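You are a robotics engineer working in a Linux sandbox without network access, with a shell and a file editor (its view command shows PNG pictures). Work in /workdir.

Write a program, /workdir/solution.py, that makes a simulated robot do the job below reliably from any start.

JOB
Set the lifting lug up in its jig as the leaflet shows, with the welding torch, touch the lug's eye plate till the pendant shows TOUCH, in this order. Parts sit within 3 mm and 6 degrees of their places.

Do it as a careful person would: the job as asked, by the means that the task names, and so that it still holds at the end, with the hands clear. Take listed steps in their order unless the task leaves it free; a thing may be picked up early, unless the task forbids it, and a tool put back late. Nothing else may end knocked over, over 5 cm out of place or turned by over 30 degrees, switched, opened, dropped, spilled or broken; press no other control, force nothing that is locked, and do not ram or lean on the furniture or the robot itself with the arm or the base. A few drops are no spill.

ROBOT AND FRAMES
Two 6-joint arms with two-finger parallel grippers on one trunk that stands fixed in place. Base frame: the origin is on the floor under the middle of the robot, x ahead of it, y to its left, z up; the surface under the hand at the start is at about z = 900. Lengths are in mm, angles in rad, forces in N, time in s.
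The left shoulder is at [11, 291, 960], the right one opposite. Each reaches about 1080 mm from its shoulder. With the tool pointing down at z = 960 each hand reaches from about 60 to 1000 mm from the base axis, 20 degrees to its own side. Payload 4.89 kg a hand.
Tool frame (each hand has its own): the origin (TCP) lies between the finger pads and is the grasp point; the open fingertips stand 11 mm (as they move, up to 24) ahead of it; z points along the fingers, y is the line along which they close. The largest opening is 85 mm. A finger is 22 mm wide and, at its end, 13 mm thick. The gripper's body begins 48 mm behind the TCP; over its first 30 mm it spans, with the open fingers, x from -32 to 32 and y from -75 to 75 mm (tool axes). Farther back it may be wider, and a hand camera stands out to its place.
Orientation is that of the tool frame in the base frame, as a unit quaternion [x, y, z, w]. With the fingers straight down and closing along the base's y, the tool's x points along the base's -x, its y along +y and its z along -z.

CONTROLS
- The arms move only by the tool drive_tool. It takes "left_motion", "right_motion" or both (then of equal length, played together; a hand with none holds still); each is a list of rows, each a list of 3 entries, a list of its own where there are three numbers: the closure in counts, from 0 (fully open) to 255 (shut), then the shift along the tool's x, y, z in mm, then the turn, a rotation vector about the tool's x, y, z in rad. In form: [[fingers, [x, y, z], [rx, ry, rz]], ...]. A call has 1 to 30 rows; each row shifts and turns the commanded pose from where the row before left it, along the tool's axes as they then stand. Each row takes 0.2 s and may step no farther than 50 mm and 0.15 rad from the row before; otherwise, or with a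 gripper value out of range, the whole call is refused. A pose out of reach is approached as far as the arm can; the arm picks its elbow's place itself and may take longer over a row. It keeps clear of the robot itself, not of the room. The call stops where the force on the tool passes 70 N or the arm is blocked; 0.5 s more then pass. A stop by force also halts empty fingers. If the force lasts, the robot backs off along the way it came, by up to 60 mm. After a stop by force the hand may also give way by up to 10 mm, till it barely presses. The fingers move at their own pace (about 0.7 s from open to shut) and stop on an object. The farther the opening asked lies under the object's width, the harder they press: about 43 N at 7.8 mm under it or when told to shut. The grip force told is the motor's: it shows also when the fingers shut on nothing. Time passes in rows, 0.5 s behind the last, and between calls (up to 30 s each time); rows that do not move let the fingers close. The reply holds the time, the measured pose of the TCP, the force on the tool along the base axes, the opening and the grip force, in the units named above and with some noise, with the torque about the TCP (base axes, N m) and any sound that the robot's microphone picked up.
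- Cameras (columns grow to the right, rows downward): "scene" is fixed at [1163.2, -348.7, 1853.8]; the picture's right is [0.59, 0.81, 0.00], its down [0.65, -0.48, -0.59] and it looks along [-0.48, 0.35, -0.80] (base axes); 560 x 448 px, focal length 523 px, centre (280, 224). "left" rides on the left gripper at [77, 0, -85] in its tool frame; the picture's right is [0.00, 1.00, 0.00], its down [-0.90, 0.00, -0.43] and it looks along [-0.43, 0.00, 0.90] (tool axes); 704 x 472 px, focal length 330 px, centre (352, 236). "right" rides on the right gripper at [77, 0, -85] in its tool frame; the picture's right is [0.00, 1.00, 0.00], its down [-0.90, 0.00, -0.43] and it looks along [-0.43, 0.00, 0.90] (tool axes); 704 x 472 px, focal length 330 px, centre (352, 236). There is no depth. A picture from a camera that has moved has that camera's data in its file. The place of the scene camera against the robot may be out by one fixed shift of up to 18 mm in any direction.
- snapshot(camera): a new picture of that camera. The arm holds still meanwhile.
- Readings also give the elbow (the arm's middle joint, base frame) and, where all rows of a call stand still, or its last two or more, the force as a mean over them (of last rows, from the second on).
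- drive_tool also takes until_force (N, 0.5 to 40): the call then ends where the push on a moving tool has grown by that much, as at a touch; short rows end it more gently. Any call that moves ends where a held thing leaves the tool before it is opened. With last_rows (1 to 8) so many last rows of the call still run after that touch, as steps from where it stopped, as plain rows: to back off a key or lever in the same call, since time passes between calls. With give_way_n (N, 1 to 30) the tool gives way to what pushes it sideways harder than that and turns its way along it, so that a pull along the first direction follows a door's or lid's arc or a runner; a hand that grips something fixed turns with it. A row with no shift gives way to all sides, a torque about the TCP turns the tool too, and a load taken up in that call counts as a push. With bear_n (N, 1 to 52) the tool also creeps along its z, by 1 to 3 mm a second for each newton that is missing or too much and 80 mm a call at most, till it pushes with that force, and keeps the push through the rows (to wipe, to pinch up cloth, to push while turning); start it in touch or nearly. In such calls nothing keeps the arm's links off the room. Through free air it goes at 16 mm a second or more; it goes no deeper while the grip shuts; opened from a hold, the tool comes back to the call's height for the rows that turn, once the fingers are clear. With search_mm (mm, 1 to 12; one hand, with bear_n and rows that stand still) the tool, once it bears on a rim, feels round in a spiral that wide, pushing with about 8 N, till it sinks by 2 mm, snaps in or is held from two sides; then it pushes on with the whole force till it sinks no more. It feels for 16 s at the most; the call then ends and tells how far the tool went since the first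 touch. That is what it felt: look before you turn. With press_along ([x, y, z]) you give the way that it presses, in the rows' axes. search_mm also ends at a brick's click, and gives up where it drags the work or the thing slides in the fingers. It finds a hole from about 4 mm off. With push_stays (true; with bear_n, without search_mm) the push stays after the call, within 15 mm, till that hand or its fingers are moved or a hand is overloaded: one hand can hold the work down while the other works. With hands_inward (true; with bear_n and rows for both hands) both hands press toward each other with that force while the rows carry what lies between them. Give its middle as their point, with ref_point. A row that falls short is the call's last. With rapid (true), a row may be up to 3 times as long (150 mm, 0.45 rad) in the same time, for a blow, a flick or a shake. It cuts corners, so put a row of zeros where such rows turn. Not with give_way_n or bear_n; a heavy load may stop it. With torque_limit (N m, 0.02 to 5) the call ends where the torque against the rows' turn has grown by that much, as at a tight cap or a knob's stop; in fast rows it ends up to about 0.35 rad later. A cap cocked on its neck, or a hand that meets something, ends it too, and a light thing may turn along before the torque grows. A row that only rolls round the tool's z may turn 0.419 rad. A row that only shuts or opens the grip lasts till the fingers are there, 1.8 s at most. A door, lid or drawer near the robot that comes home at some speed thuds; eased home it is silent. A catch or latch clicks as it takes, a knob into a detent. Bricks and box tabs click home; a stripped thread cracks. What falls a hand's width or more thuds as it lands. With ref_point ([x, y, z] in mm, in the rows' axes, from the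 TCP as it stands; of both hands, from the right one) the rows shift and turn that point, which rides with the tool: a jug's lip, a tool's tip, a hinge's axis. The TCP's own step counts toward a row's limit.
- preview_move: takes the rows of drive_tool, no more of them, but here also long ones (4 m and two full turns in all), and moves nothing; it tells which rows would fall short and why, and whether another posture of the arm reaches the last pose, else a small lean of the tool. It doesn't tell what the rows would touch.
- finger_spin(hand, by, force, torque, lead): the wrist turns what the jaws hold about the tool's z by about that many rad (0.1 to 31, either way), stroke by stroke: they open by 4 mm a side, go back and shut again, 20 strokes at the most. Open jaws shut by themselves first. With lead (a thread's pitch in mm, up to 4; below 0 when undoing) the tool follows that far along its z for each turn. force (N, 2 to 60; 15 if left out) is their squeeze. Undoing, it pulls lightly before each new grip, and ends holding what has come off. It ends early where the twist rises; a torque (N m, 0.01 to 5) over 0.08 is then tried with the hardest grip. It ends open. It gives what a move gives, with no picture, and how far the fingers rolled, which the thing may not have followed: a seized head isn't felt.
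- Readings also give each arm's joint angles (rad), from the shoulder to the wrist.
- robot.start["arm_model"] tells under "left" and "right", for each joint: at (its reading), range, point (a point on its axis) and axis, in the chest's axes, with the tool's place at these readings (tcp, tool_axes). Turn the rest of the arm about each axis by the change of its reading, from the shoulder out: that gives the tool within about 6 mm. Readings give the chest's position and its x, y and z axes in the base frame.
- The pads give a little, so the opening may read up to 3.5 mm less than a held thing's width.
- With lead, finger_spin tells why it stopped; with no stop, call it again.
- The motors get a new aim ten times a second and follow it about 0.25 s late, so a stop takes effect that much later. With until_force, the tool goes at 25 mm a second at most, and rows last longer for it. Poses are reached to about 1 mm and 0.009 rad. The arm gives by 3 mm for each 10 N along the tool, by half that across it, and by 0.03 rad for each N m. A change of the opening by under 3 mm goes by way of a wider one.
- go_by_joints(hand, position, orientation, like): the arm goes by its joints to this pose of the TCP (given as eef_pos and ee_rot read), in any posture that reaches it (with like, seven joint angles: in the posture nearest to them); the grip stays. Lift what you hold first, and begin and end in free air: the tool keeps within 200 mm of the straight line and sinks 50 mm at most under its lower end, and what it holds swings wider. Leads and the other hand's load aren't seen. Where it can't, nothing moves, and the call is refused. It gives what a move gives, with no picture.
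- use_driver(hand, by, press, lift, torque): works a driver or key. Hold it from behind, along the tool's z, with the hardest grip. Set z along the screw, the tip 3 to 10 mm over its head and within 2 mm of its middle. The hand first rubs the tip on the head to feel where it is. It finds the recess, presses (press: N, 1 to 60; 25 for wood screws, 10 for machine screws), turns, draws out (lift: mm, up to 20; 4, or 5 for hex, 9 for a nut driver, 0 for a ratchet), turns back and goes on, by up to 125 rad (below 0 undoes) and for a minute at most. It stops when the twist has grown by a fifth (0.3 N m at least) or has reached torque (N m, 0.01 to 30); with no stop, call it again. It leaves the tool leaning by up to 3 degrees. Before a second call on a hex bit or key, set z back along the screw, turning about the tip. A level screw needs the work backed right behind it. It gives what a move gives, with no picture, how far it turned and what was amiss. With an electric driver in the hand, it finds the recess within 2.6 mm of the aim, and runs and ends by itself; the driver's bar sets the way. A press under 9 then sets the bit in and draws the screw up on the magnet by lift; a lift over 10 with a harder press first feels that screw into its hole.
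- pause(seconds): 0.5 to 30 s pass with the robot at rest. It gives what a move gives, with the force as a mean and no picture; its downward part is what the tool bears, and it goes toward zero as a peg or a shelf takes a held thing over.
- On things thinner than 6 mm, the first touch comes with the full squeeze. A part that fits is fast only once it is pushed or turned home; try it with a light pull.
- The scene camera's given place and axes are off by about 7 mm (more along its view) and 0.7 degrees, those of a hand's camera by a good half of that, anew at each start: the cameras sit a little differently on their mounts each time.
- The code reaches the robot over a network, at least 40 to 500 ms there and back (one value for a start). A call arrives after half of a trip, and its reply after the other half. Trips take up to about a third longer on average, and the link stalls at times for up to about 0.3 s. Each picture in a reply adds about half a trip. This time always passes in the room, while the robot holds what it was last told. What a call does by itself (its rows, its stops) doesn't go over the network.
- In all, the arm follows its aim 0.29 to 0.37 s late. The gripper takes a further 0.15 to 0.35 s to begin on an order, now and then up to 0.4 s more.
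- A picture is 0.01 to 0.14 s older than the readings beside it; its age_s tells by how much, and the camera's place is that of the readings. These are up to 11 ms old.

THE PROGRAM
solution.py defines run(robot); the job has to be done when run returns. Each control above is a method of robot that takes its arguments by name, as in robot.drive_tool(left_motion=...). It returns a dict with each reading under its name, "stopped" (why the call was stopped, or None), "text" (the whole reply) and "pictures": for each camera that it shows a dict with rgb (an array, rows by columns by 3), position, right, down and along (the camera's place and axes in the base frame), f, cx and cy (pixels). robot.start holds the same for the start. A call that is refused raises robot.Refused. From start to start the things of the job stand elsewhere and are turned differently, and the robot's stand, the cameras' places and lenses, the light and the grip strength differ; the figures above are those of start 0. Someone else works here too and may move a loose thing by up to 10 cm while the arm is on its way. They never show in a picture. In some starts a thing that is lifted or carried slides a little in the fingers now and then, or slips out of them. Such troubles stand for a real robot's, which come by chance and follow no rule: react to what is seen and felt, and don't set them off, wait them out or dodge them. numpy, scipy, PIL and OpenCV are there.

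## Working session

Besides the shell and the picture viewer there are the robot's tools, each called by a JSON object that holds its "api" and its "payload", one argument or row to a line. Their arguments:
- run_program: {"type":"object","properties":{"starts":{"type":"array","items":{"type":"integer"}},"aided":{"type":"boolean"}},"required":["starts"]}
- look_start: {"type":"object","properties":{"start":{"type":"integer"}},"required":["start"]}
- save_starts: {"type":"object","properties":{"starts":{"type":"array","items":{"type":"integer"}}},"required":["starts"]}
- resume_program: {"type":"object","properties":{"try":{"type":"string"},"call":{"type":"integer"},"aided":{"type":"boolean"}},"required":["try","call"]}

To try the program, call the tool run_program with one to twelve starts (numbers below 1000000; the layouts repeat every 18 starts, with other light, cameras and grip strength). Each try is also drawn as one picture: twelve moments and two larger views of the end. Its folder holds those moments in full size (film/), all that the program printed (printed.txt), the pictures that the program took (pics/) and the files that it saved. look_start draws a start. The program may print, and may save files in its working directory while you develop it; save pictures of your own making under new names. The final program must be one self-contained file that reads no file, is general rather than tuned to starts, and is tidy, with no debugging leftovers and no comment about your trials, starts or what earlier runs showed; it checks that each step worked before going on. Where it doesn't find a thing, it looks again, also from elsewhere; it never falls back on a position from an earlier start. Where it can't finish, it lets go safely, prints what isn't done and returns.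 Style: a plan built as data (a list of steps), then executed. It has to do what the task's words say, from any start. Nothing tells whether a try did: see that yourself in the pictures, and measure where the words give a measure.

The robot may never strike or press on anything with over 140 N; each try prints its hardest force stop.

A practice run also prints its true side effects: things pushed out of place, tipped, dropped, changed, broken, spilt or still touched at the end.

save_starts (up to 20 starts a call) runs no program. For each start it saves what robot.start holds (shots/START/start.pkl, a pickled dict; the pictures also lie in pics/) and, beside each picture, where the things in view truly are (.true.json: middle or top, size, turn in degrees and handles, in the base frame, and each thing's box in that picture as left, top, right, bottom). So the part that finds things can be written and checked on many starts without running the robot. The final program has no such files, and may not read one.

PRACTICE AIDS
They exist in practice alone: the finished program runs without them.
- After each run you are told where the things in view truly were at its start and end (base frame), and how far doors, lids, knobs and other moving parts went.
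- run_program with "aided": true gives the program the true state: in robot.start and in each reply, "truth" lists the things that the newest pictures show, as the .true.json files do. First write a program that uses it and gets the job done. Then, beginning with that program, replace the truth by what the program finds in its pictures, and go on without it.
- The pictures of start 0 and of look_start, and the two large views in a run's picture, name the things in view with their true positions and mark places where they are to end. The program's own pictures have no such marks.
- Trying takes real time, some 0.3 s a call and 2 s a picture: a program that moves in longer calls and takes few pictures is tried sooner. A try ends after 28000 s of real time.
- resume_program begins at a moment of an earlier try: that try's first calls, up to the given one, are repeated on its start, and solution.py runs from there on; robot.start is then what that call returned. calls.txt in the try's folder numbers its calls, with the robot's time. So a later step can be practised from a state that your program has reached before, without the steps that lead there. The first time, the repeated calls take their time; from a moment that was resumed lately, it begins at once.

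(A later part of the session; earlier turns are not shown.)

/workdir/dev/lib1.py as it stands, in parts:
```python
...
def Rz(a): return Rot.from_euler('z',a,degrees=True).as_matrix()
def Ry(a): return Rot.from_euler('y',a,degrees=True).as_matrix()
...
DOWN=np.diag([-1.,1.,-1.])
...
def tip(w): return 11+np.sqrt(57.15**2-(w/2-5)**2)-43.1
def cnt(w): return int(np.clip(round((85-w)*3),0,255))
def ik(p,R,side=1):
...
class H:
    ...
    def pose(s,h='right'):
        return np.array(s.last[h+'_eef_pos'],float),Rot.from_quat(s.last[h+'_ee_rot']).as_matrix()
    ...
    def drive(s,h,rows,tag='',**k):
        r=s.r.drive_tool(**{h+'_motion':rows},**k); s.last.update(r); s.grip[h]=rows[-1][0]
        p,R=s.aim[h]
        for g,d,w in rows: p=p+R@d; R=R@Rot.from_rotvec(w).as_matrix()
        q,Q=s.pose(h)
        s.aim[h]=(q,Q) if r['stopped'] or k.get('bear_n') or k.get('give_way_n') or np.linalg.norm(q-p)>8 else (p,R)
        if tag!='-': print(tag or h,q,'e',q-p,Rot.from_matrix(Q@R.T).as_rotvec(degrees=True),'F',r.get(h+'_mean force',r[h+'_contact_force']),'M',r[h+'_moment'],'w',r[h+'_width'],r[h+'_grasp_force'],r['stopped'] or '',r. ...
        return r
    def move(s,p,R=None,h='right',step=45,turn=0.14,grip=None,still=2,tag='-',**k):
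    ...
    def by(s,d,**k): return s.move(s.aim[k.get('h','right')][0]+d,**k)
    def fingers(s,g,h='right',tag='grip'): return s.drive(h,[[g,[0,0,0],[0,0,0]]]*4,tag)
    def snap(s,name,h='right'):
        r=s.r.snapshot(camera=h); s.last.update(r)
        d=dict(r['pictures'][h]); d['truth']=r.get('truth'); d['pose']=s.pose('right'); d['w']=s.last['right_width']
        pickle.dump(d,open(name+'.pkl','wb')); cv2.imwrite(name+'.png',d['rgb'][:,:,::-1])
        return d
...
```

View /tmp/m2.png

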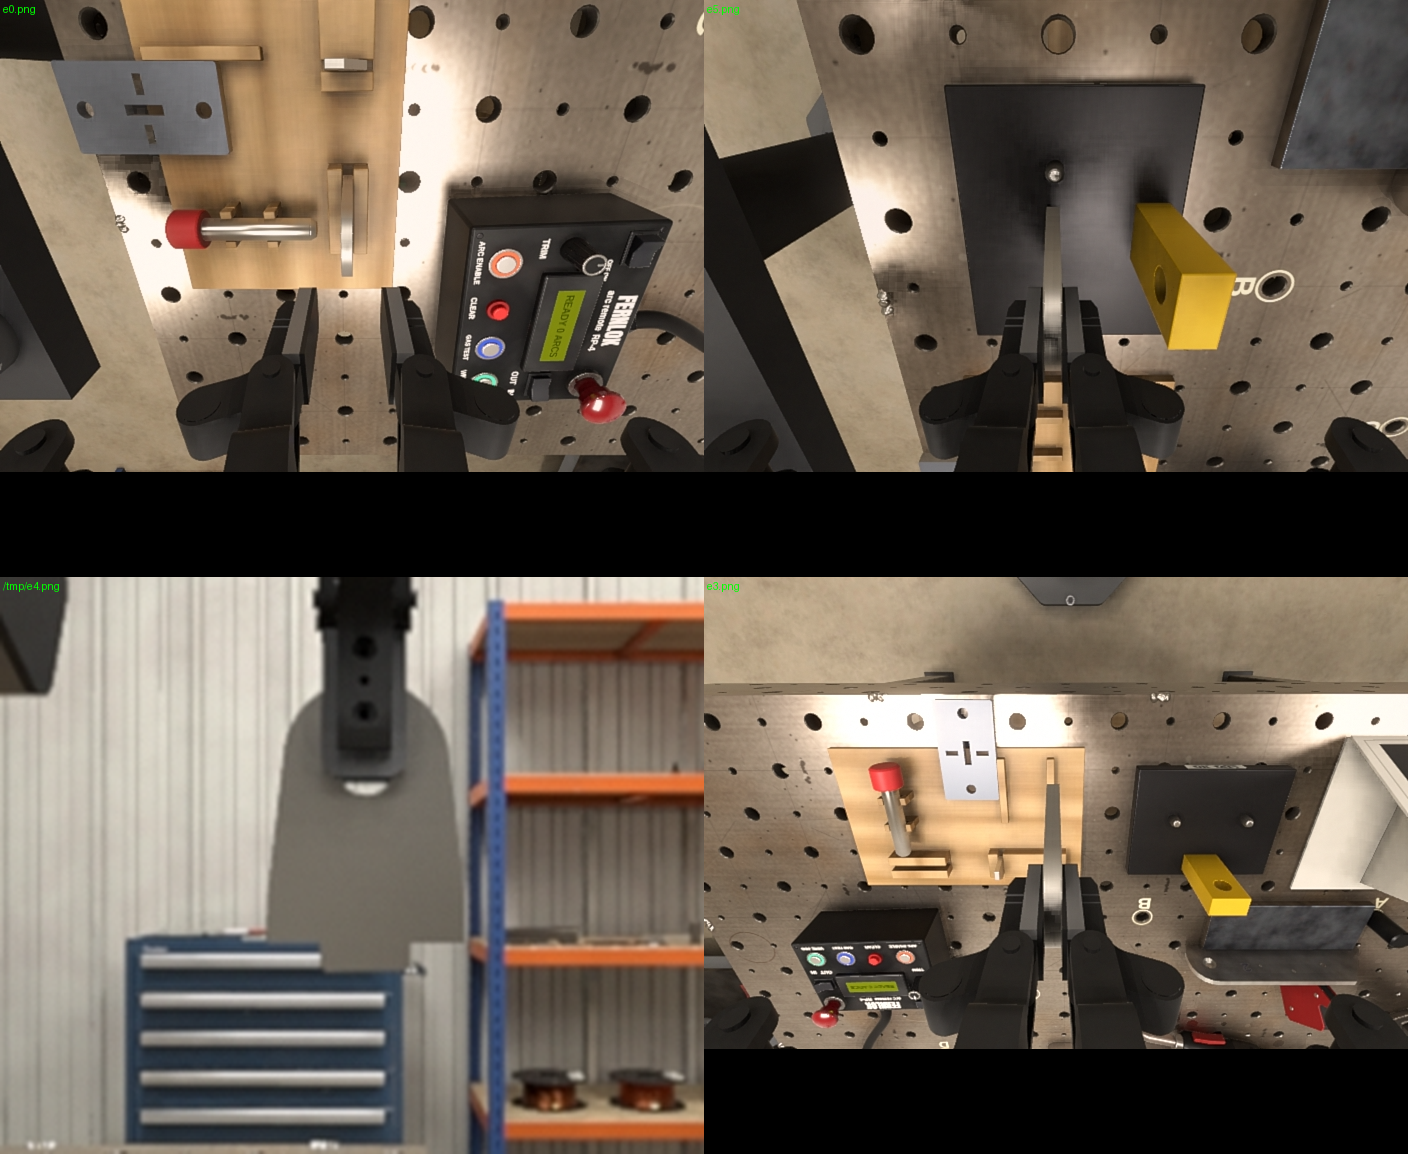

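```bash
cd /workdir
cat dev/lib1.py > solution.py; cat >> solution.py <<'E'
def tool(yaw): return Rz(yaw)@DOWN      # camera lies toward yaw+180
def search(h,tag,mm=3,n=8,**k):
    r=h.drive('right',[[255,[0,0,0],[0,0,0]]]*3,tag,bear_n=n,search_mm=mm,**k); print('   ',r['time'],[l for l in r['text'].split('\n') if ':' not in l or l.split(':')[0].split('_')[0] not in ('left','right','time','chest position','chest axes')])
def run(robot):
    h=H(robot)
    h.move([250,330,1330],h='left')
    h.move([500,-150,1150],tool(90)); 
    R=tool(181)
    G=np.array([428,-146.5,908+tip(56)])
    h.move(G+[0,0,70],R,grip=cnt(66),tag='pre'); h.move(G,until_force=10,tag='down'); h.fingers(255); h.snap('p0')
    h.by([0,0,110],step=25,still=4,tag='lift'); h.snap('p1')
    P=np.array([525,115+28,916+tip(56)])
    h.move(P+[0,0,110],tool(90),tag='over'); h.move(P+[0,0,20],tag='near'); h.snap('p2')
    h.move(P+[0,0,-1],step=2,until_force=6,still=0,tag='ins'); h.snap('p3')
    search(h,'search')
    h.fingers(cnt(66)); h.by([0,0,110],tag='up'); h.snap('p4')
    R=tool(90); G=np.array([583,-205,987.5-26+tip(6)])
    h.move(G+[0,0,70],R,grip=cnt(25),tag='pre'); h.snap('e0'); h.move(G,until_force=10,tag='down'); h.fingers(255); h.snap('e1')
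    h.by([0,0,80],step=15,still=4,tag='lift'); h.snap('e2')
    P=np.array([525,115,994-26+tip(6)])
    h.move(P+[0,0,90],tag='over'); h.move(P+[0,0,14],tag='near'); h.snap('e5')
    h.move(P+[0,0,-2],step=2,until_force=4,still=0,tag='ins'); h.snap('e6')
    search(h,'search')
    h.snap('e7')
E
```

```text
(no output)
```

{"api": "run_program", "payload": {
  "starts": [3]
}}

```text
start 3: the program ran to its end; ended at 68 s after 31 calls; force stops 0; side effects: lg lug is still touched; picture: runs/008_start3/film.png
truly, at the start (base frame, mm): lug jig middle [535.0, 115.0, 946.0], turned -90.0 degrees; slotted pad middle [456.0, -146.0, 912.0], turned -179.0 degrees; eye plate middle [583.0, -205.0, 949.0], turned -90.0 degrees; gusset middle [583.0, -52.0, 929.0], turned 0.0 degrees; gusset middle [583.0, -112.0, 929.0], turned 0.0 degrees; locating pin middle [511.0, -215.0, 930.0], turned -90.0 degrees; welding torch middle [904.0, 188.0, 917.0], turned 118.0 degrees; parts board middle [535.0, -150.0, 915.0], turned -90.0 degrees; arc enable button middle [682.0, -224.0, 961.0], slid to -0.0 (shut 0.0, open 2.0); clear button middle [683.0, -259.0, 963.0], slid to -0.0 (shut 0.0, open 2.0)
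truly, at the end (base frame, mm): lug jig middle [535.0, 115.0, 946.0], turned -90.0 degrees; slotted pad middle [525.0, 115.0, 920.0], turned 90.0 degrees; eye plate middle [526.0, 114.0, 956.0], turned -90.0 degrees; gusset middle [583.0, -52.0, 929.0], turned 0.0 degrees; gusset middle [583.0, -112.0, 929.0], turned 0.0 degrees; locating pin middle [512.0, -215.0, 930.0], turned -90.0 degrees; welding torch middle [904.0, 188.0, 917.0], turned 118.0 degrees; steel base plate middle [691.0, 253.0, 905.0], turned -90.0 degrees; upright steel tab middle [732.0, 245.0, 929.0], turned -90.0 degrees; parts board middle [535.0, -150.0, 915.0], turned -90.0 degrees; red welding magnet middle [780.0, 282.0, 943.0], turned 0.0 degrees; short stop pin middle [679.0, 370.0, 910.0], turned -90.0 degrees; torch nozzle middle [837.0, 46.0, 917.0], turned 118.0 degrees; leaflet middle [535.0, 455.0, 1033.0], turned -90.0 degrees; arc enable button middle [682.0, -224.0, 961.0], slid to -0.0 (shut 0.0, open 2.0); voltage trim knob middle [722.0, -214.0, 971.0], turned to -0.0 degrees (shut -90.0, open 90.0)
truly, parts that move: arc enable button slides from 0 (shut) to 2 (open) mm: -0 at the start, -0 to -0 on the way, -0 at the end; clear button slides from 0 (shut) to 2 (open) mm: -0 at the start, -0 to -0 on the way, -0 at the end; voltage trim knob turns from -90 (shut) to 90 (open) degrees: -0 at the start, -0 to -0 on the way, -0 at the end; gas test button slides from 0 (shut) to 2 (open) mm: -0 at the start, -0 to -0 on the way, -0 at the end; wire jog button slides from 0 (shut) to 2 (open) mm: -0 at the start, -0 to -0 on the way, -0 at the end; pendant power switch turns from -12 (shut) to 12 (open) degrees: 12 at the start, 12 to 12 on the way, 12 at the end; jog direction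 switch turns from -12 (shut) to 12 (open) degrees: -12 at the start, -12 to -12 on the way, -12 at the end; torch trigger turns from 0 (shut) to 9 (open) degrees: -0 at the start, -0 to -0 on the way, -0 at the end
, 0.01, -0.01] w 56.0 38.1 stopped in row 7 (right hand): the force on the tool changed by as much as was asked; the commanded pose now lies on the row's line, as far along as the tool got 
search [525.1 140.4 938.6] e [ -0.3  -3.  -14.6] [-0.24 -0.24  0.16] F [-0.5, -0.55, 2.96] M [0.0, -0.04, 0.01] w 56.0 38.1 stopped in row 3 (right hand): it sank and bears again, or is held from two sides; the commanded pose is now the measured one 
    33.7 ["right joints allow a turn about the tool's z of: [3.84, -2.094]", 'the right tool went since the first touch: [-0.2, -3.0, -14.1]', 'stopped in row 3 (right hand): it sank and bears again, or is held from two sides; the commanded pose is now the measured one']
grip [524.8 140.5 939.1] e [-0.3  0.1  0.5] [ 0.   -0.16 -0.08] F [-1.37, 0.02, 0.21] M [-0.05, -0.1, -0.04] w 66.5 0.2  
up [ 525.2  141.  1046.3] e [ 0.1  0.6 -2.3] [0. 0. 0.] F [-0.45, -0.18, 0.38] M [0.0, 0.0, -0.01] w 66.5 0.1  
pre [ 586.6 -203.1 1057.2] e [3.6  1.9  0.69] [-0.32  0.    0.16] F [0.0, -0.86, -0.07] M [0.02, 0.03, -0.01] w 25.1 0.1  
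down [ 584.9 -204.9  986.9] e [1.9  0.1  0.39] [-0.32  0.    0.16] F [-0.18, 0.09, -0.31] M [0.01, 0.01, -0.01] w 25.1 0.1  
grip [ 584.5 -204.9  986.9] e [1.5  0.1  0.39] [-0.16  0.16  0.16] F [-1.46, 0.05, 0.16] M [-0.02, 0.13, -0.01] w 6.3 39.1  
lift [ 584.3 -205.2 1065.2] e [ 1.3  -0.2  -1.31] [-0.32  0.    0.16] F [-0.27, -0.06, -1.24] M [0.01, 0.03, -0.01] w 6.3 38.9  
over [ 524.5  115.8 1083.9] e [-0.5   0.8   0.89] [-0.16  0.    0.16] F [-0.39, 0.56, -1.03] M [-0.05, -0.02, -0.01] w 6.3 38.8  
near [ 525.1  115.4 1006.7] e [ 0.1   0.4  -0.31] [-0.32  0.    0.16] F [0.3, -0.03, -2.19] M [0.04, 0.02, 0.0] w 6.3 38.6  
ins [525.  115.2 993.4] e [-0.    0.2   2.39] [-0.24 -0.08  0.16] F [0.0, 0.4, 0.0] M [0.0, -0.08, 0.0] w 6.3 39.1 stopped in row 8 (right hand): the force on the tool changed by as much as was asked; the commanded pose now lies on the row's line, as far along as the tool got 
search [526.2 113.2 994. ] e [ 1.2 -2.   0.6] [ 1.21  0.57 -0.  ] F [0.35, -0.38, 6.18] M [-0.1, -0.03, -0.01] w 6.3 38.9 stopped in row 3 (right hand): it sank and bears again, or is held from two sides; the commanded pose is now the measured one 
    67.2 ["right joints allow a turn about the tool's z of: [3.84, -2.094]", 'the right tool went since the first touch: [1.1, -2.2, 0.6]', 'stopped in row 3 (right hand): it sank and bears again, or is held from two sides; the commanded pose is now the measured one']
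```

```bash
cd /workdir; head -7 runs/008_start3/printed.txt | cut -c1-170; tail -7 runs/008_start3/calls.txt; cat dev/lib1.py > solution.py; cat >> solution.py <<'E'
def tool(yaw): return Rz(yaw)@DOWN
def run(robot):
    h=H(robot)
    P=np.array([525,115,994-26+tip(6)])
    for off in [(0,0),(.5,0),(0,.6),(-1,0),(0,-1.2),(1.2,1.2),(-1.5,1),(2,-1),(-1,-2.5)]:
        T=P+[*off,0]
        h.move(T+[0,0,12],tool(90),step=5); h.move(T+[0,0,9.5]); e=h.pose()[0]-P
        r=h.move(T+[0,0,1],step=1,until_force=4,still=0); z=h.pose()[0]-P
        s=f'off {off} pre {e} touch {z}'
        if z[2]>4:
            t=r['time']
            r=h.drive('right',[[255,[0,0,0],[0,0,0]]]*3,'-',bear_n=8,search_mm=4)
            s+=f" search {h.pose()[0]-P} {r['time']-t:.0f}s F{r['right_contact_force']} {r['stopped'][30:60]}"
        print(s)
        h.by([0,0,12],step=3)
E
```

```text
pre [ 428.3 -146.9  998.7] e [ 0.3  -0.4   0.48] [0.11 0.12 0.03] F [0.36, 0.31, -0.21] M [-0.02, 0.0, -0.01] w 66.2 0.1  
down [ 431.1 -145.1  930.7] e [3.1  1.4  2.48] [0.11 0.12 0.03] F [0.04, -0.08, -0.07] M [0.0, -0.02, 0.02] w 66.2 0.1  
grip [ 431.1 -145.3  931. ] e [3.1  1.2  2.78] [-0.    0.23 -0.08] F [0.06, -0.18, 0.04] M [0.0, 0.04, -0.01] w 56.0 38.6  
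lift [ 428.3 -145.9 1040.2] e [0.3  0.6  1.98] [-0.    0.34 -0.08] F [-0.22, -0.13, -3.04] M [-0.02, 0.09, 0.0] w 56.0 38.4  
over [ 524.8  142.8 1048.6] e [-0.2  -0.2   2.38] [-0.08 -0.08 -0.  ] F [0.18, 0.53, -2.88] M [0.09, 0.01, -0.01] w 56.0 38.1  
near [525.  143.2 958. ] e [-0.    0.2   1.78] [-0.08 -0.08 -0.  ] F [-0.02, -0.03, -3.54] M [0.08, 0.0, 0.03] w 56.0 38.5  
ins [525.4 143.4 953.2] e [ 0.4   0.4  17.98] [-0.08 -0.08 -0.  ] F [0.1, 0.0, -1.3] M [0.11, 0.01, -0.01] w 56.0 38.1 stopped in row 7 (right hand): the force on the too
25 53.9 s drive_tool
26 55.6 s drive_tool
27 55.9 s snapshot
28 58.9 s drive_tool
29 59.1 s snapshot
30 67.2 s drive_tool
31 67.5 s snapshot
```

{"api": "resume_program", "payload": {
  "try": "008_start3",
  "call": 26
}}

```text
start 3: the program ran to its end; ended at 150 s after 41 calls; force stops 0; side effects: lg lug is still touched; picture: runs/009_start3/film.png
truly, at the start (base frame, mm): lug jig middle [535.0, 115.0, 946.0], turned -90.0 degrees; slotted pad middle [456.0, -146.0, 912.0], turned -179.0 degrees; eye plate middle [583.0, -205.0, 949.0], turned -90.0 degrees; gusset middle [583.0, -52.0, 929.0], turned 0.0 degrees; gusset middle [583.0, -112.0, 929.0], turned 0.0 degrees; locating pin middle [511.0, -215.0, 930.0], turned -90.0 degrees; welding torch middle [904.0, 188.0, 917.0], turned 118.0 degrees; parts board middle [535.0, -150.0, 915.0], turned -90.0 degrees; arc enable button middle [682.0, -224.0, 961.0], slid to -0.0 (shut 0.0, open 2.0); clear button middle [683.0, -259.0, 963.0], slid to -0.0 (shut 0.0, open 2.0)
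truly, at the end (base frame, mm): lug jig middle [535.0, 115.0, 946.0], turned -90.0 degrees; slotted pad middle [525.0, 115.0, 920.0], turned 90.0 degrees; eye plate middle [526.0, 116.0, 967.0], turned -89.0 degrees; gusset middle [583.0, -52.0, 929.0], turned 0.0 degrees; gusset middle [583.0, -112.0, 929.0], turned 0.0 degrees; locating pin middle [510.0, -214.0, 930.0], turned -90.0 degrees; welding torch middle [904.0, 188.0, 917.0], turned 118.0 degrees; steel base plate middle [691.0, 253.0, 905.0], turned -90.0 degrees; upright steel tab middle [732.0, 245.0, 929.0], turned -90.0 degrees; parts board middle [535.0, -150.0, 915.0], turned -90.0 degrees; red welding magnet middle [780.0, 282.0, 943.0], turned 0.0 degrees; short stop pin middle [679.0, 370.0, 910.0], turned -90.0 degrees; torch nozzle middle [837.0, 46.0, 917.0], turned 118.0 degrees; leaflet middle [535.0, 455.0, 1033.0], turned -90.0 degrees; arc enable button middle [682.0, -224.0, 961.0], slid to -0.0 (shut 0.0, open 2.0); voltage trim knob middle [722.0, -214.0, 971.0], turned to -0.0 degrees (shut -90.0, open 90.0)
truly, parts that move: arc enable button slides from 0 (shut) to 2 (open) mm: -0 at the start, -0 to -0 on the way, -0 at the end; clear button slides from 0 (shut) to 2 (open) mm: -0 at the start, -0 to -0 on the way, -0 at the end; voltage trim knob turns from -90 (shut) to 90 (open) degrees: -0 at the start, -0 to -0 on the way, -0 at the end; gas test button slides from 0 (shut) to 2 (open) mm: -0 at the start, -0 to -0 on the way, -0 at the end; wire jog button slides from 0 (shut) to 2 (open) mm: -0 at the start, -0 to -0 on the way, -0 at the end; pendant power switch turns from -12 (shut) to 12 (open) degrees: 12 at the start, 12 to 12 on the way, 12 at the end; jog direction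 switch turns from -12 (shut) to 12 (open) degrees: -12 at the start, -12 to -12 on the way, -12 at the end; torch trigger turns from 0 (shut) to 9 (open) degrees: -0 at the start, -0 to -0 on the way, -0 at the end
off (0, 0) pre [0.1  0.3  9.89] touch [ 0.2  -1.    1.79]
off (0.5, 0) pre [ 0.4  -1.1   9.59] touch [ 0.4  -0.7   2.59]
off (0, 0.6) pre [-1.4   0.3   9.79] touch [-0.2  -0.1   2.49]
STOP [524.   115.   994.01] [523.6 114.4 998.5] stopped in row 9 (right hand): the force on the tool changed by as much as was asked; the commanded pose now lies on the row's line, as far along as the tool got
off (-1, 0) pre [-2.3   0.4  10.89] touch [-1.4  -0.6   5.49] search [-0.2  -0.9  -2.01] 5s F[-0.5, -0.6, 0.0]  it sank and bears again, or i
off (0, -1.2) pre [-0.2  -1.8   8.99] touch [ 0.5  -0.9   1.69]
STOP [526.2  116.2  994.01] [526.4 116.1 998.7] stopped in row 9 (right hand): the force on the tool changed by as much as was asked; the commanded pose now lies on the row's line, as far along as the tool got
off (1.2, 1.2) pre [ 0.9   0.6  10.09] touch [1.4  1.1  5.69] search [-1.3  -1.2  -1.91] 6s F[-0.3, 1.3, 1.9]  it sank and bears again, or i
STOP [523.5  116.   994.01] [524.1 115.7 998.6] stopped in row 8 (right hand): the force on the tool changed by as much as was asked; the commanded pose now lies on the row's line, as far along as the tool got
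off (-1.5, 1) pre [-1.1   0.7   9.39] touch [-0.9   0.7   5.59] search [ 0.5   0.2  -1.71] 5s F[-0.4, -0.8, 0.9]  it sank and bears again, or i
STOP [527.   114.   994.01] [528.  113.8 998.8] stopped in row 7 (right hand): the force on the tool changed by as much as was asked; the commanded pose now lies on the row's line, as far along as the tool got
off (2, -1) pre [ 2.6  -1.8   9.79] touch [ 3.   -1.2   5.79] search [-0.4  -0.3  -2.01] 6s F[0.5, -0.1, -0.1]  it sank and bears again, or i
STOP [524.   112.5  994.01] [524.2 113.2 997.4] stopped in row 8 (right hand): the force on the tool changed by as much as was asked; the commanded pose now lies on the row's line, as far along as the tool got
off (-1, -2.5) pre [-0.1  -2.8   8.79] touch [-0.8  -1.8   4.39] search [ 0.6   0.8  -1.51] 7s F[0.7, -0.5, 0.2]  it sank and bears again, or i
```

```bash
cd /workdir
cat dev/lib1.py > solution.py; cat >> solution.py <<'E'
def tool(yaw): return Rz(yaw)@DOWN
def settle(h,p,R=None,tol=.7):
    p=np.array(p,float); h.move(p,R); es=[]
    for i in range(4):
        e=p-h.pose()[0]; es.append(e.round(1).tolist())
        if np.abs(e).max()<tol: break
        h.by(e*.8)
    h.aim['right']=(p,h.aim['right'][1]); print('  settle',es)
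def search(h,mm=4,n=8,**k):
    t=h.last['time']; r=h.drive('right',[[255,[0,0,0],[0,0,0]]]*3,'search',bear_n=n,search_mm=mm,**k); print(r['time']-t)
def run(robot):
    h=H(robot)
    h.by([0,0,-2.5],step=1,until_force=4,tag='seat'); h.fingers(cnt(20)); h.by([0,0,100]); h.snap('a0')
    for i,(gy,yaw,px) in enumerate([(-52,0,549),(-112,180,501)]):
        G=np.array([592,gy,925+tip(5)])
        h.move([550,0,1090],tool(45)); h.move(G+[0,0,100],tool(0),grip=cnt(22)); settle(h,G+[0,0,30]); h.snap(f'g{i}0')
        h.move(G,until_force=8,tag='down'); h.fingers(255); h.snap(f'g{i}1'); off=h.pose()[0]-G
        h.by([0,0,25],step=5,tag='lift'); h.by([0,0,90]); h.snap(f'g{i}2')
        P=np.array([px,115,931+tip(5)])+Rz(yaw)@off
        h.move([550,50,1080],tool(yaw/2)); h.move(P+[0,0,100],tool(yaw)); settle(h,P+[0,0,82]+Rz(yaw)@[2,0,0]); h.move(P+[0,0,14]+Rz(yaw)@[2,0,0],until_force=4,tag='by plate');
        settle(h,P+[0,0,11]); h.snap(f'g{i}3')
        h.move(P+[0,0,-1],step=1,until_force=4,still=0,tag='ins')
        if h.pose()[0][2]-P[2]>4: search(h)
        print('rel',h.pose()[0]-P)
        h.fingers(cnt(16)); h.by([0,0,110],until_force=8,tag='up'); h.snap(f'g{i}4')
    G=np.array([469,-215,922+tip(28)])
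    h.move(G+[0,0,130],tool(180),grip=cnt(45)); settle(h,G+[0,0,35]); h.snap('n0'); h.move(G,until_force=8,tag='down'); h.fingers(255); h.snap('n1'); off=h.pose()[0]-G
    h.by([0,0,25],step=5,tag='lift'); h.by([0,0,90]); h.snap('n2')
    P=np.array([508,115,964+tip(28)])+off
    h.move(P+[-90,0,80]); settle(h,P+[-84,0,0]); h.snap('n3')
    h.move(P+[-66,0,0],step=1.5,until_force=4,still=0,tag='eye'); h.snap('n4')
    if h.pose()[0][0]-P[0]<-70: search(h,n=5,press_along=[1,0,0])
    h.move(P+[-20,0,0],step=2,until_force=6,still=0,tag='post'); h.snap('n5')
    if h.pose()[0][0]-P[0]<-24: search(h,n=5,press_along=[1,0,0])
    h.move(P+[2,0,0],step=2,until_force=6,still=0,tag='home'); h.snap('n6')
    h.fingers(cnt(45)); h.by([0,0,110],until_force=8,tag='up'); h.snap('n7')
E
```

```text
(no output)
```

{"api": "resume_program", "payload": {
  "try": "008_start3",
  "call": 29
}}

```text
start 3: the program ran to its end; ended at 220 s after 86 calls; force stops 0; side effects: none; picture: runs/010_start3/film.png
truly, at the start (base frame, mm): lug jig middle [535.0, 115.0, 946.0], turned -90.0 degrees; slotted pad middle [456.0, -146.0, 912.0], turned -179.0 degrees; eye plate middle [583.0, -205.0, 949.0], turned -90.0 degrees; gusset middle [583.0, -52.0, 929.0], turned 0.0 degrees; gusset middle [583.0, -112.0, 929.0], turned 0.0 degrees; locating pin middle [511.0, -215.0, 930.0], turned -90.0 degrees; welding torch middle [904.0, 188.0, 917.0], turned 118.0 degrees; parts board middle [535.0, -150.0, 915.0], turned -90.0 degrees; arc enable button middle [682.0, -224.0, 961.0], slid to -0.0 (shut 0.0, open 2.0); clear button middle [683.0, -259.0, 963.0], slid to -0.0 (shut 0.0, open 2.0)
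truly, at the end (base frame, mm): lug jig middle [535.0, 115.0, 946.0], turned -90.0 degrees; slotted pad middle [525.0, 115.0, 920.0], turned 90.0 degrees; eye plate middle [525.0, 114.0, 955.0], turned -90.0 degrees; gusset middle [540.0, 114.0, 936.0], turned 0.0 degrees; gusset middle [510.0, 115.0, 936.0], turned 180.0 degrees; locating pin middle [550.0, 115.0, 972.0], turned -90.0 degrees; welding torch middle [904.0, 188.0, 917.0], turned 118.0 degrees; steel base plate middle [691.0, 253.0, 905.0], turned -90.0 degrees; upright steel tab middle [732.0, 245.0, 929.0], turned -90.0 degrees; parts board middle [535.0, -150.0, 915.0], turned -90.0 degrees; red welding magnet middle [780.0, 282.0, 943.0], turned 0.0 degrees; short stop pin middle [679.0, 370.0, 910.0], turned -90.0 degrees; leaflet middle [535.0, 455.0, 1033.0], turned -90.0 degrees; torch nozzle middle [837.0, 46.0, 917.0], turned 118.0 degrees; arc enable button middle [682.0, -224.0, 961.0], slid to -0.0 (shut 0.0, open 2.0); voltage trim knob middle [722.0, -214.0, 971.0], turned to -0.0 degrees (shut -90.0, open 90.0)
truly, parts that move: arc enable button slides from 0 (shut) to 2 (open) mm: -0 at the start, -0 to -0 on the way, -0 at the end; clear button slides from 0 (shut) to 2 (open) mm: -0 at the start, -0 to -0 on the way, -0 at the end; voltage trim knob turns from -90 (shut) to 90 (open) degrees: -0 at the start, -0 to -0 on the way, -0 at the end; pendant power switch turns from -12 (shut) to 12 (open) degrees: 12 at the start, 12 to 12 on the way, 12 at the end; gas test button slides from 0 (shut) to 2 (open) mm: -0 at the start, -0 to -0 on the way, -0 at the end; wire jog button slides from 0 (shut) to 2 (open) mm: -0 at the start, -0 to -0 on the way, -0 at the end; jog direction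 switch turns from -12 (shut) to 12 (open) degrees: -12 at the start, -12 to -12 on the way, -12 at the end; emergency stop button slides from 0 (shut) to 5 (open) mm: 0 at the start, 0 to 0 on the way, 0 at the end
23 -0.11  0.  ] F [0.33, 0.42, -0.11] M [0.01, 0.0, -0.01] w 21.9 0.1  
grip [ 593.2 -111.5  950.6] e [1.2 0.5 0.6] [-0.23 -0.11  0.  ] F [-0.01, 0.29, -0.05] M [0.03, -0.01, 0.02] w 4.6 36.4  
lift [ 592.1 -109.4  975.2] e [0.1 2.6 0.2] [-0.23 -0.11  0.  ] F [-0.03, 0.11, -0.29] M [0.03, -0.03, 0.01] w 4.6 36.1  
  settle [[0.2, -2.0, 0.1], [-0.7, -1.2, -0.1], [0.9, -0.2, 0.3], [-0.3, 1.2, -0.5]]
by plate [495.3 113.9 969. ] e [-2.5 -0.6 -1.6] [0.   0.34 0.11] F [0.11, -0.25, -0.4] M [0.01, 0.01, -0.01] w 4.6 36.3  
  settle [[1.3, 0.8, 0.6], [-0.0, -0.6, -0.3]]
ins [500.3 115.1 963.8] e [0.5 0.6 8.2] [0.   0.34 0.11] F [-0.6, -0.2, 0.4] M [-0.02, -0.01, 0.01] w 4.6 36.0 stopped in row 8 (right hand): the force on the tool changed by as much as was asked; the commanded pose now lies on the row's line, as far along as the tool got 
search [499.7 115.1 957.4] e [-0.6  0.  -6.4] [ 0.11 -0.46 -0.57] F [-1.78, -1.31, 6.26] M [0.02, 0.0, -0.01] w 4.6 35.9 stopped in row 3 (right hand): it sank and bears again, or is held from two sides; the commanded pose is now the measured one 
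3.299999999999983
rel [-0.1  0.6  0.8]
grip [499.7 115.1 957.4] e [0. 0. 0.] [0. 0. 0.] F [-0.14, 0.0, 0.35] M [0.03, -0.01, -0.01] w 15.9 0.0  
up [ 500.   114.3 1068.6] e [ 0.3 -0.8  1.2] [0. 0. 0.] F [-0.26, -0.01, 0.16] M [0.0, -0.01, -0.02] w 15.9 0.1  
  settle [[0.6, 0.1, -1.6], [0.0, 0.9, 0.2], [-0.1, -0.5, 1.3], [0.0, -0.4, 0.4]]
down [ 468.9 -215.6  944.4] e [-0.1  -0.6  -1.94] [-0.23 -0.11  0.  ] F [-0.07, 0.01, 0.18] M [0.03, -0.03, -0.02] w 44.7 0.0  
grip [ 468.9 -215.5  944.6] e [-0.1  -0.5  -1.74] [-0.11 -0.11  0.11] F [-0.11, 0.84, 0.03] M [0.03, 0.01, 0.02] w 27.4 38.6  
lift [ 469.8 -214.2  970.2] e [ 0.8   0.8  -1.14] [-0.23  0.    0.  ] F [0.21, -0.04, -1.43] M [-0.01, 0.03, 0.0] w 27.4 38.9  
  settle [[-2.4, -1.4, -1.9], [-1.1, -0.2, 0.4], [0.7, -0.3, 0.9], [1.2, 0.4, 0.3]]
eye [442.2 113.6 987.1] e [ 0.3 -0.9  0.5] [-0.23  0.    0.11] F [-0.2, 1.3, -1.1] M [-0.02, 0.03, 0.03] w 27.4 38.7  
post [486.9 113.9 986.8] e [-1.  -0.6  0.2] [-0.11 -0.23  0.23] F [-0.8, 0.7, 0.7] M [0.03, -0.04, 0.14] w 27.4 38.8  
home [508.4 114.  986.9] e [-1.5 -0.5  0.3] [-0.11 -0.11  0.23] F [-1.0, 2.3, 0.0] M [-0.01, -0.03, 0.16] w 27.4 38.4  
grip [509.1 113.1 986.5] e [-0.8 -1.4 -0.1] [-0.11 -0.11  0.23] F [-0.26, 0.57, -0.03] M [-0.01, 0.01, 0.0] w 45.7 0.0  
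up [ 510.3  113.1 1097.3] e [ 0.4 -1.4  0.7] [-0.11 -0.11  0.23] F [-0.08, 0.0, 0.14] M [-0.01, -0.01, 0.0] w 45.7 0.0
```

```bash
cd /workdir; sed -e 's/stopped in row/STOP/; s/; the commanded.*//; s/(right hand): the force on the tool changed by as much as was asked/force/' runs/010_start3/printed.txt | cut -c1-200 | head -24
```

```text
seat [525.3 114.5 994.5] e [-0.4  0.1 -0.1] [0. 0. 0.] F [0.31, -0.38, -1.38] M [-0.01, 0.01, 0.01] w 6.4 39.2  
grip [525.3 114.5 994.4] e [-0.4  0.1 -0.2] [0. 0. 0.] F [0.16, -0.04, -0.42] M [0.0, -0.01, -0.02] w 19.8 0.1  
  settle [[0.5, -1.7, 0.3], [0.0, -1.1, 0.2], [0.1, 1.6, 0.2], [1.0, 0.9, 0.3]]
down [592.  -50.9 949.7] e [ 0.   1.1 -0.3] [0.   0.34 0.23] F [0.08, -0.1, 0.11] M [-0.03, -0.02, 0.01] w 21.8 0.0  
grip [592.  -51.  949.6] e [ 0.   1.  -0.4] [0.   0.34 0.23] F [-0.04, -0.17, 0.09] M [0.0, -0.02, -0.01] w 5.1 36.1  
lift [592.2 -51.6 977. ] e [0.2 0.4 2. ] [0.   0.34 0.23] F [-0.1, -0.01, -0.19] M [0.02, 0.03, -0.01] w 5.1 35.7  
  settle [[-1.7, 0.3, 0.6], [-0.3, 0.1, -0.1]]
by plate [551.3 117.2 974.2] e [0.3 1.2 4.6] [0.   0.23 0.11] F [-1.84, 0.23, 0.76] M [-0.03, 0.03, 0.02] w 5.1 35.7 STOP 4 force
  settle [[-0.1, 0.6, 0.8], [0.5, -0.2, -0.4]]
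ins [548.9 116.6 963.7] e [-0.1  0.6  9.1] [0. 0. 0.] F [0.1, 0.8, -0.1] M [0.0, -0.01, 0.01] w 5.1 35.8 STOP 6 force
search [549.5 114.3 956.3] e [ 0.6 -2.3 -7.4] [ 0.46  0.34 -0.34] F [-0.65, -0.07, 6.57] M [0.0, -0.01, -0.01] w 5.1 36.8 STOP 3 (right hand): it sank and bears again, or is held from two sides
5.200000000000003
rel [ 0.5 -1.7  0.7]
grip [549.5 114.3 956.3] e [0. 0. 0.] [0. 0. 0.] F [0.04, 0.24, 0.25] M [-0.02, -0.01, -0.02] w 16.0 0.0  
up [ 548.   111.3 1069.4] e [-1.5 -3.   3.1] [0. 0. 0.] F [0.13, 0.3, 0.22] M [0.01, 0.01, 0.03] w 16.0 0.0  
  settle [[-0.5, 2.9, -0.0], [0.6, -0.4, -0.3]]
down [ 592.8 -110.7  950.7] e [0.8 1.3 0.7] [-0.23 -0.11  0.  ] F [0.33, 0.42, -0.11] M [0.01, 0.0, -0.01] w 21.9 0.1  
grip [ 593.2 -111.5  950.6] e [1.2 0.5 0.6] [-0.23 -0.11  0.  ] F [-0.01, 0.29, -0.05] M [0.03, -0.01, 0.02] w 4.6 36.4  
lift [ 592.1 -109.4  975.2] e [0.1 2.6 0.2] [-0.23 -0.11  0.  ] F [-0.03, 0.11, -0.29] M [0.03, -0.03, 0.01] w 4.6 36.1  
  settle [[0.2, -2.0, 0.1], [-0.7, -1.2, -0.1], [0.9, -0.2, 0.3], [-0.3, 1.2, -0.5]]
by plate [495.3 113.9 969. ] e [-2.5 -0.6 -1.6] [0.   0.34 0.11] F [0.11, -0.25, -0.4] M [0.01, 0.01, -0.01] w 4.6 36.3  
  settle [[1.3, 0.8, 0.6], [-0.0, -0.6, -0.3]]
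ins [500.3 115.1 963.8] e [0.5 0.6 8.2] [0.   0.34 0.11] F [-0.6, -0.2, 0.4] M [-0.02, -0.01, 0.01] w 4.6 36.0 STOP 8 force
search [499.7 115.1 957.4] e [-0.6  0.  -6.4] [ 0.11 -0.46 -0.57] F [-1.78, -1.31, 6.26] M [0.02, 0.0, -0.01] w 4.6 35.9 STOP 3 (right hand): it sank and bears again, or is held from two sides
```

```bash
cd /workdir
cat dev/lib1.py > solution.py; cat >> solution.py <<'E'
def tool(yaw,lean=0): return Rz(yaw)@Ry(-lean)@DOWN
def T(d,n): 
    t=[t for t in d['truth'] if t['name']==n]
    print(n,[(a['centre'],a['yaw'],a['tilt'],a.get('handles')) for a in t]); return t[0]
def run(robot):
    h=H(robot)
    h.move([650,0,1120],tool(100),grip=cnt(50)); 
    R=tool(28,15); G=np.array([950,229,917.])+Rz(73)@[-181,24,0]; G=G-R[:,2]*(tip(24)-10)
    h.move(G+[-60,-30,100],R); h.move(G-R[:,2]*50); h.snap('a0'); h.move(G,until_force=10,tag='down'); h.fingers(255); h.snap('a1')
    h.by([0,0,4],tag='lift')
    for i in range(4):
        h.by([-28,-17,0],step=8,still=3,tag='drag'); T(h.snap(f'a2{i}','scene'),'welding torch')
    h.by([0,0,-4],until_force=6); h.fingers(cnt(50)); h.by([0,0,100]); d=h.snap('a3','scene'); t=T(d,'welding torch')
    yaw=t['yaw']-45; Hd=np.array(t['handles'][0])+Rz(yaw)@[5,0,0]
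    for lean in (20,25,30,35,40,45):
        R=tool(yaw,lean); G=Hd-R[:,2]*(tip(35)-10); print(lean,ik(G,R))
        if ik(G,R)[1]<800: break
    h.move(G-R[:,2]*70,R,grip=cnt(65),tag='pre'); h.snap('a4'); h.move(G,until_force=10,tag='down'); h.fingers(255); h.snap('a5')
    h.by([0,0,20],step=5,tag='lift'); h.by([-30,-20,80],step=15,tag='lift'); T(h.snap('a6','scene'),'welding torch'); h.snap('a7')
E
```

```text
(no output)
```

{"api": "resume_program", "payload": {
  "try": "010_start3",
  "call": 86,
  "aided": true
}}

```text
start 3: the program ran to its end; ended at 213 s after 29 calls; force stops 0; side effects: none; picture: runs/011_start3/film.png
truly, at the start (base frame, mm): lug jig middle [535.0, 115.0, 946.0], turned -90.0 degrees; slotted pad middle [456.0, -146.0, 912.0], turned -179.0 degrees; eye plate middle [583.0, -205.0, 949.0], turned -90.0 degrees; gusset middle [583.0, -52.0, 929.0], turned 0.0 degrees; gusset middle [583.0, -112.0, 929.0], turned 0.0 degrees; locating pin middle [511.0, -215.0, 930.0], turned -90.0 degrees; welding torch middle [904.0, 188.0, 917.0], turned 118.0 degrees; parts board middle [535.0, -150.0, 915.0], turned -90.0 degrees; arc enable button middle [682.0, -224.0, 961.0], slid to -0.0 (shut 0.0, open 2.0); clear button middle [683.0, -259.0, 963.0], slid to -0.0 (shut 0.0, open 2.0)
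truly, at the end (base frame, mm): lug jig middle [535.0, 115.0, 946.0], turned -90.0 degrees; slotted pad middle [525.0, 115.0, 920.0], turned 90.0 degrees; eye plate middle [526.0, 115.0, 955.0], turned -90.0 degrees; gusset middle [541.0, 115.0, 936.0], turned 0.0 degrees; gusset middle [510.0, 114.0, 936.0], turned 180.0 degrees; locating pin middle [511.0, -214.0, 930.0], turned -90.0 degrees; welding torch middle [891.0, 152.0, 917.0], turned 114.0 degrees; torch trigger middle [900.0, 155.0, 917.0], turned to -0.0 degrees (shut 0.0, open 9.0); torch nozzle middle [814.0, 16.0, 917.0], turned 113.0 degrees; red welding magnet middle [780.0, 282.0, 943.0], turned 0.0 degrees; upright steel tab middle [732.0, 245.0, 929.0], turned -90.0 degrees; steel base plate middle [691.0, 253.0, 905.0], turned -90.0 degrees; short stop pin middle [679.0, 370.0, 910.0], turned -90.0 degrees; pendant power switch middle [762.0, -214.0, 964.0], turned to 12.0 degrees (shut -12.0, open 12.0); pliers handle middle [920.0, 522.0, 1025.0], turned to 0.1 degrees (shut 0.0, open 24.0); welding pliers middle [890.0, 530.0, 1007.0], turned -13.0 degrees
truly, parts that move: arc enable button slides from 0 (shut) to 2 (open) mm: -0 at the start, -0 to -0 on the way, -0 at the end; clear button slides from 0 (shut) to 2 (open) mm: -0 at the start, -0 to -0 on the way, -0 at the end; voltage trim knob turns from -90 (shut) to 90 (open) degrees: -0 at the start, -0 to -0 on the way, -0 at the end; pendant power switch turns from -12 (shut) to 12 (open) degrees: 12 at the start, 12 to 12 on the way, 12 at the end; gas test button slides from 0 (shut) to 2 (open) mm: -0 at the start, -0 to -0 on the way, -0 at the end; wire jog button slides from 0 (shut) to 2 (open) mm: -0 at the start, -0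 to -0 on the way, -0 at the end; jog direction switch turns from -12 (shut) to 12 (open) degrees: -12 at the start, -12 to -12 on the way, -12 at the end; emergency stop button slides from 0 (shut) to 5 (open) mm: 0 at the start, 0 to 0 on the way, 0 at the end
  2.55 -4.02] [ 0.28  0.14 -0.17] F [0.21, 0.19, 0.04] M [0.02, 0.01, 0.0] w 50.0 0.0  
grip [870.9  63.9 927.2] e [ 0.11  2.75 -3.92] [ 0.38  0.19 -0.18] F [-0.47, 0.36, 0.2] M [0.31, -0.05, 0.04] w 24.8 39.0  
lift [870.6  62.2 930. ] e [-0.19  1.05 -5.12] [ 0.02  0.21 -0.22] F [0.26, 0.96, -2.57] M [-0.17, 0.03, -0.04] w 24.8 39.2  
drag [843.   46.7 932.6] e [ 0.21  2.55 -2.52] [ 0.31 -0.27 -1.5 ] F [4.19, 2.23, -2.39] M [-0.01, -0.1, -0.83] w 25.7 38.4  
welding torch [([886.0, 167.0, 920.0], 114.0, 89, [[934.0, 205.0, 918.0]])]
drag [816.1  29.7 933. ] e [ 1.31  2.55 -2.12] [ 0.3  -0.15 -1.61] F [5.8, 3.65, -2.91] M [0.01, -0.06, -0.95] w 26.7 38.7  
welding torch [([867.0, 148.0, 920.0], 110.0, 89, [[918.0, 182.0, 918.0]])]
drag [787.8  12.4 934.7] e [ 1.01  2.25 -0.42] [ 0.33 -0.26 -1.62] F [6.51, 4.07, -3.25] M [0.03, -0.08, -0.89] w 27.3 38.7  
welding torch [([845.0, 128.0, 920.0], 107.0, 89, [[897.0, 160.0, 919.0]])]
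drag [761.5  -5.1 934. ] e [ 2.71  1.75 -1.12] [ 0.46 -0.37 -1.47] F [7.34, 4.65, -2.92] M [0.03, -0.06, -0.88] w 27.8 39.0  
welding torch [([824.0, 108.0, 920.0], 105.0, 89, [[878.0, 138.0, 919.0]])]
grip [761.5  -5.2 930.2] e [ 2.71  1.65 -0.92] [ 0.73 -0.4  -1.69] F [0.46, 0.24, -0.26] M [0.03, -0.01, -0.02] w 49.9 0.1  
welding torch [([891.0, 152.0, 917.0], 114.0, 90, [[939.0, 190.0, 917.0]])]
20 (array([0.43, 1.38, 0.  , 1.63, 1.33, 0.75]), np.float64(913.4218000442847))
25 (array([0.41, 1.39, 0.  , 1.71, 1.27, 0.74]), np.float64(896.226465905838))
30 (array([0.4 , 1.41, 0.  , 1.79, 1.2 , 0.74]), np.float64(880.102632404042))
35 (array([0.38, 1.43, 0.  , 1.87, 1.14, 0.72]), np.float64(865.3013191302106))
40 (array([0.37, 1.45, 0.  , 1.96, 1.07, 0.7 ]), np.float64(852.1037578009516))
45 (array([0.36, 1.47, 0.  , 2.06, 1.01, 0.68]), np.float64(840.8232375731683))
pre [919.5 137.9 974.2] e [-0.09 -1.54 -1.96] [-0.19  0.08  0.03] F [0.29, 0.58, 0.75] M [-0.01, 0.0, -0.03] w 65.2 0.0  
down [924.4 152.9 958.9] e [-12.93 -32.75  32.24] [ 0.14 -0.32 -0.03] F [0.6, 0.5, 0.0] M [0.01, 0.01, -0.02] w 65.2 0.0  
grip [924.4 152.8 959. ] e [ 0.  -0.1  0.1] [0. 0. 0.] F [-0.17, 0.07, 0.79] M [0.01, 0.04, -0.01] w 0.0 31.2  
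lift [922.  154.8 973. ] e [-2.4  1.9 -5.9] [-0.02  0.04 -0.06] F [-0.5, -0.5, 0.2] M [0.01, 0.0, -0.01] w 0.0 31.5  
lift [ 893.8  135.2 1053. ] e [-0.6  2.3 -5.9] [-0.02  0.04 -0.06] F [-0.39, -0.44, -0.09] M [-0.03, 0.0, 0.01] w 0.0 31.5  
welding torch [([891.0, 152.0, 917.0], 114.0, 90, [[939.0, 190.0, 917.0]])]
```

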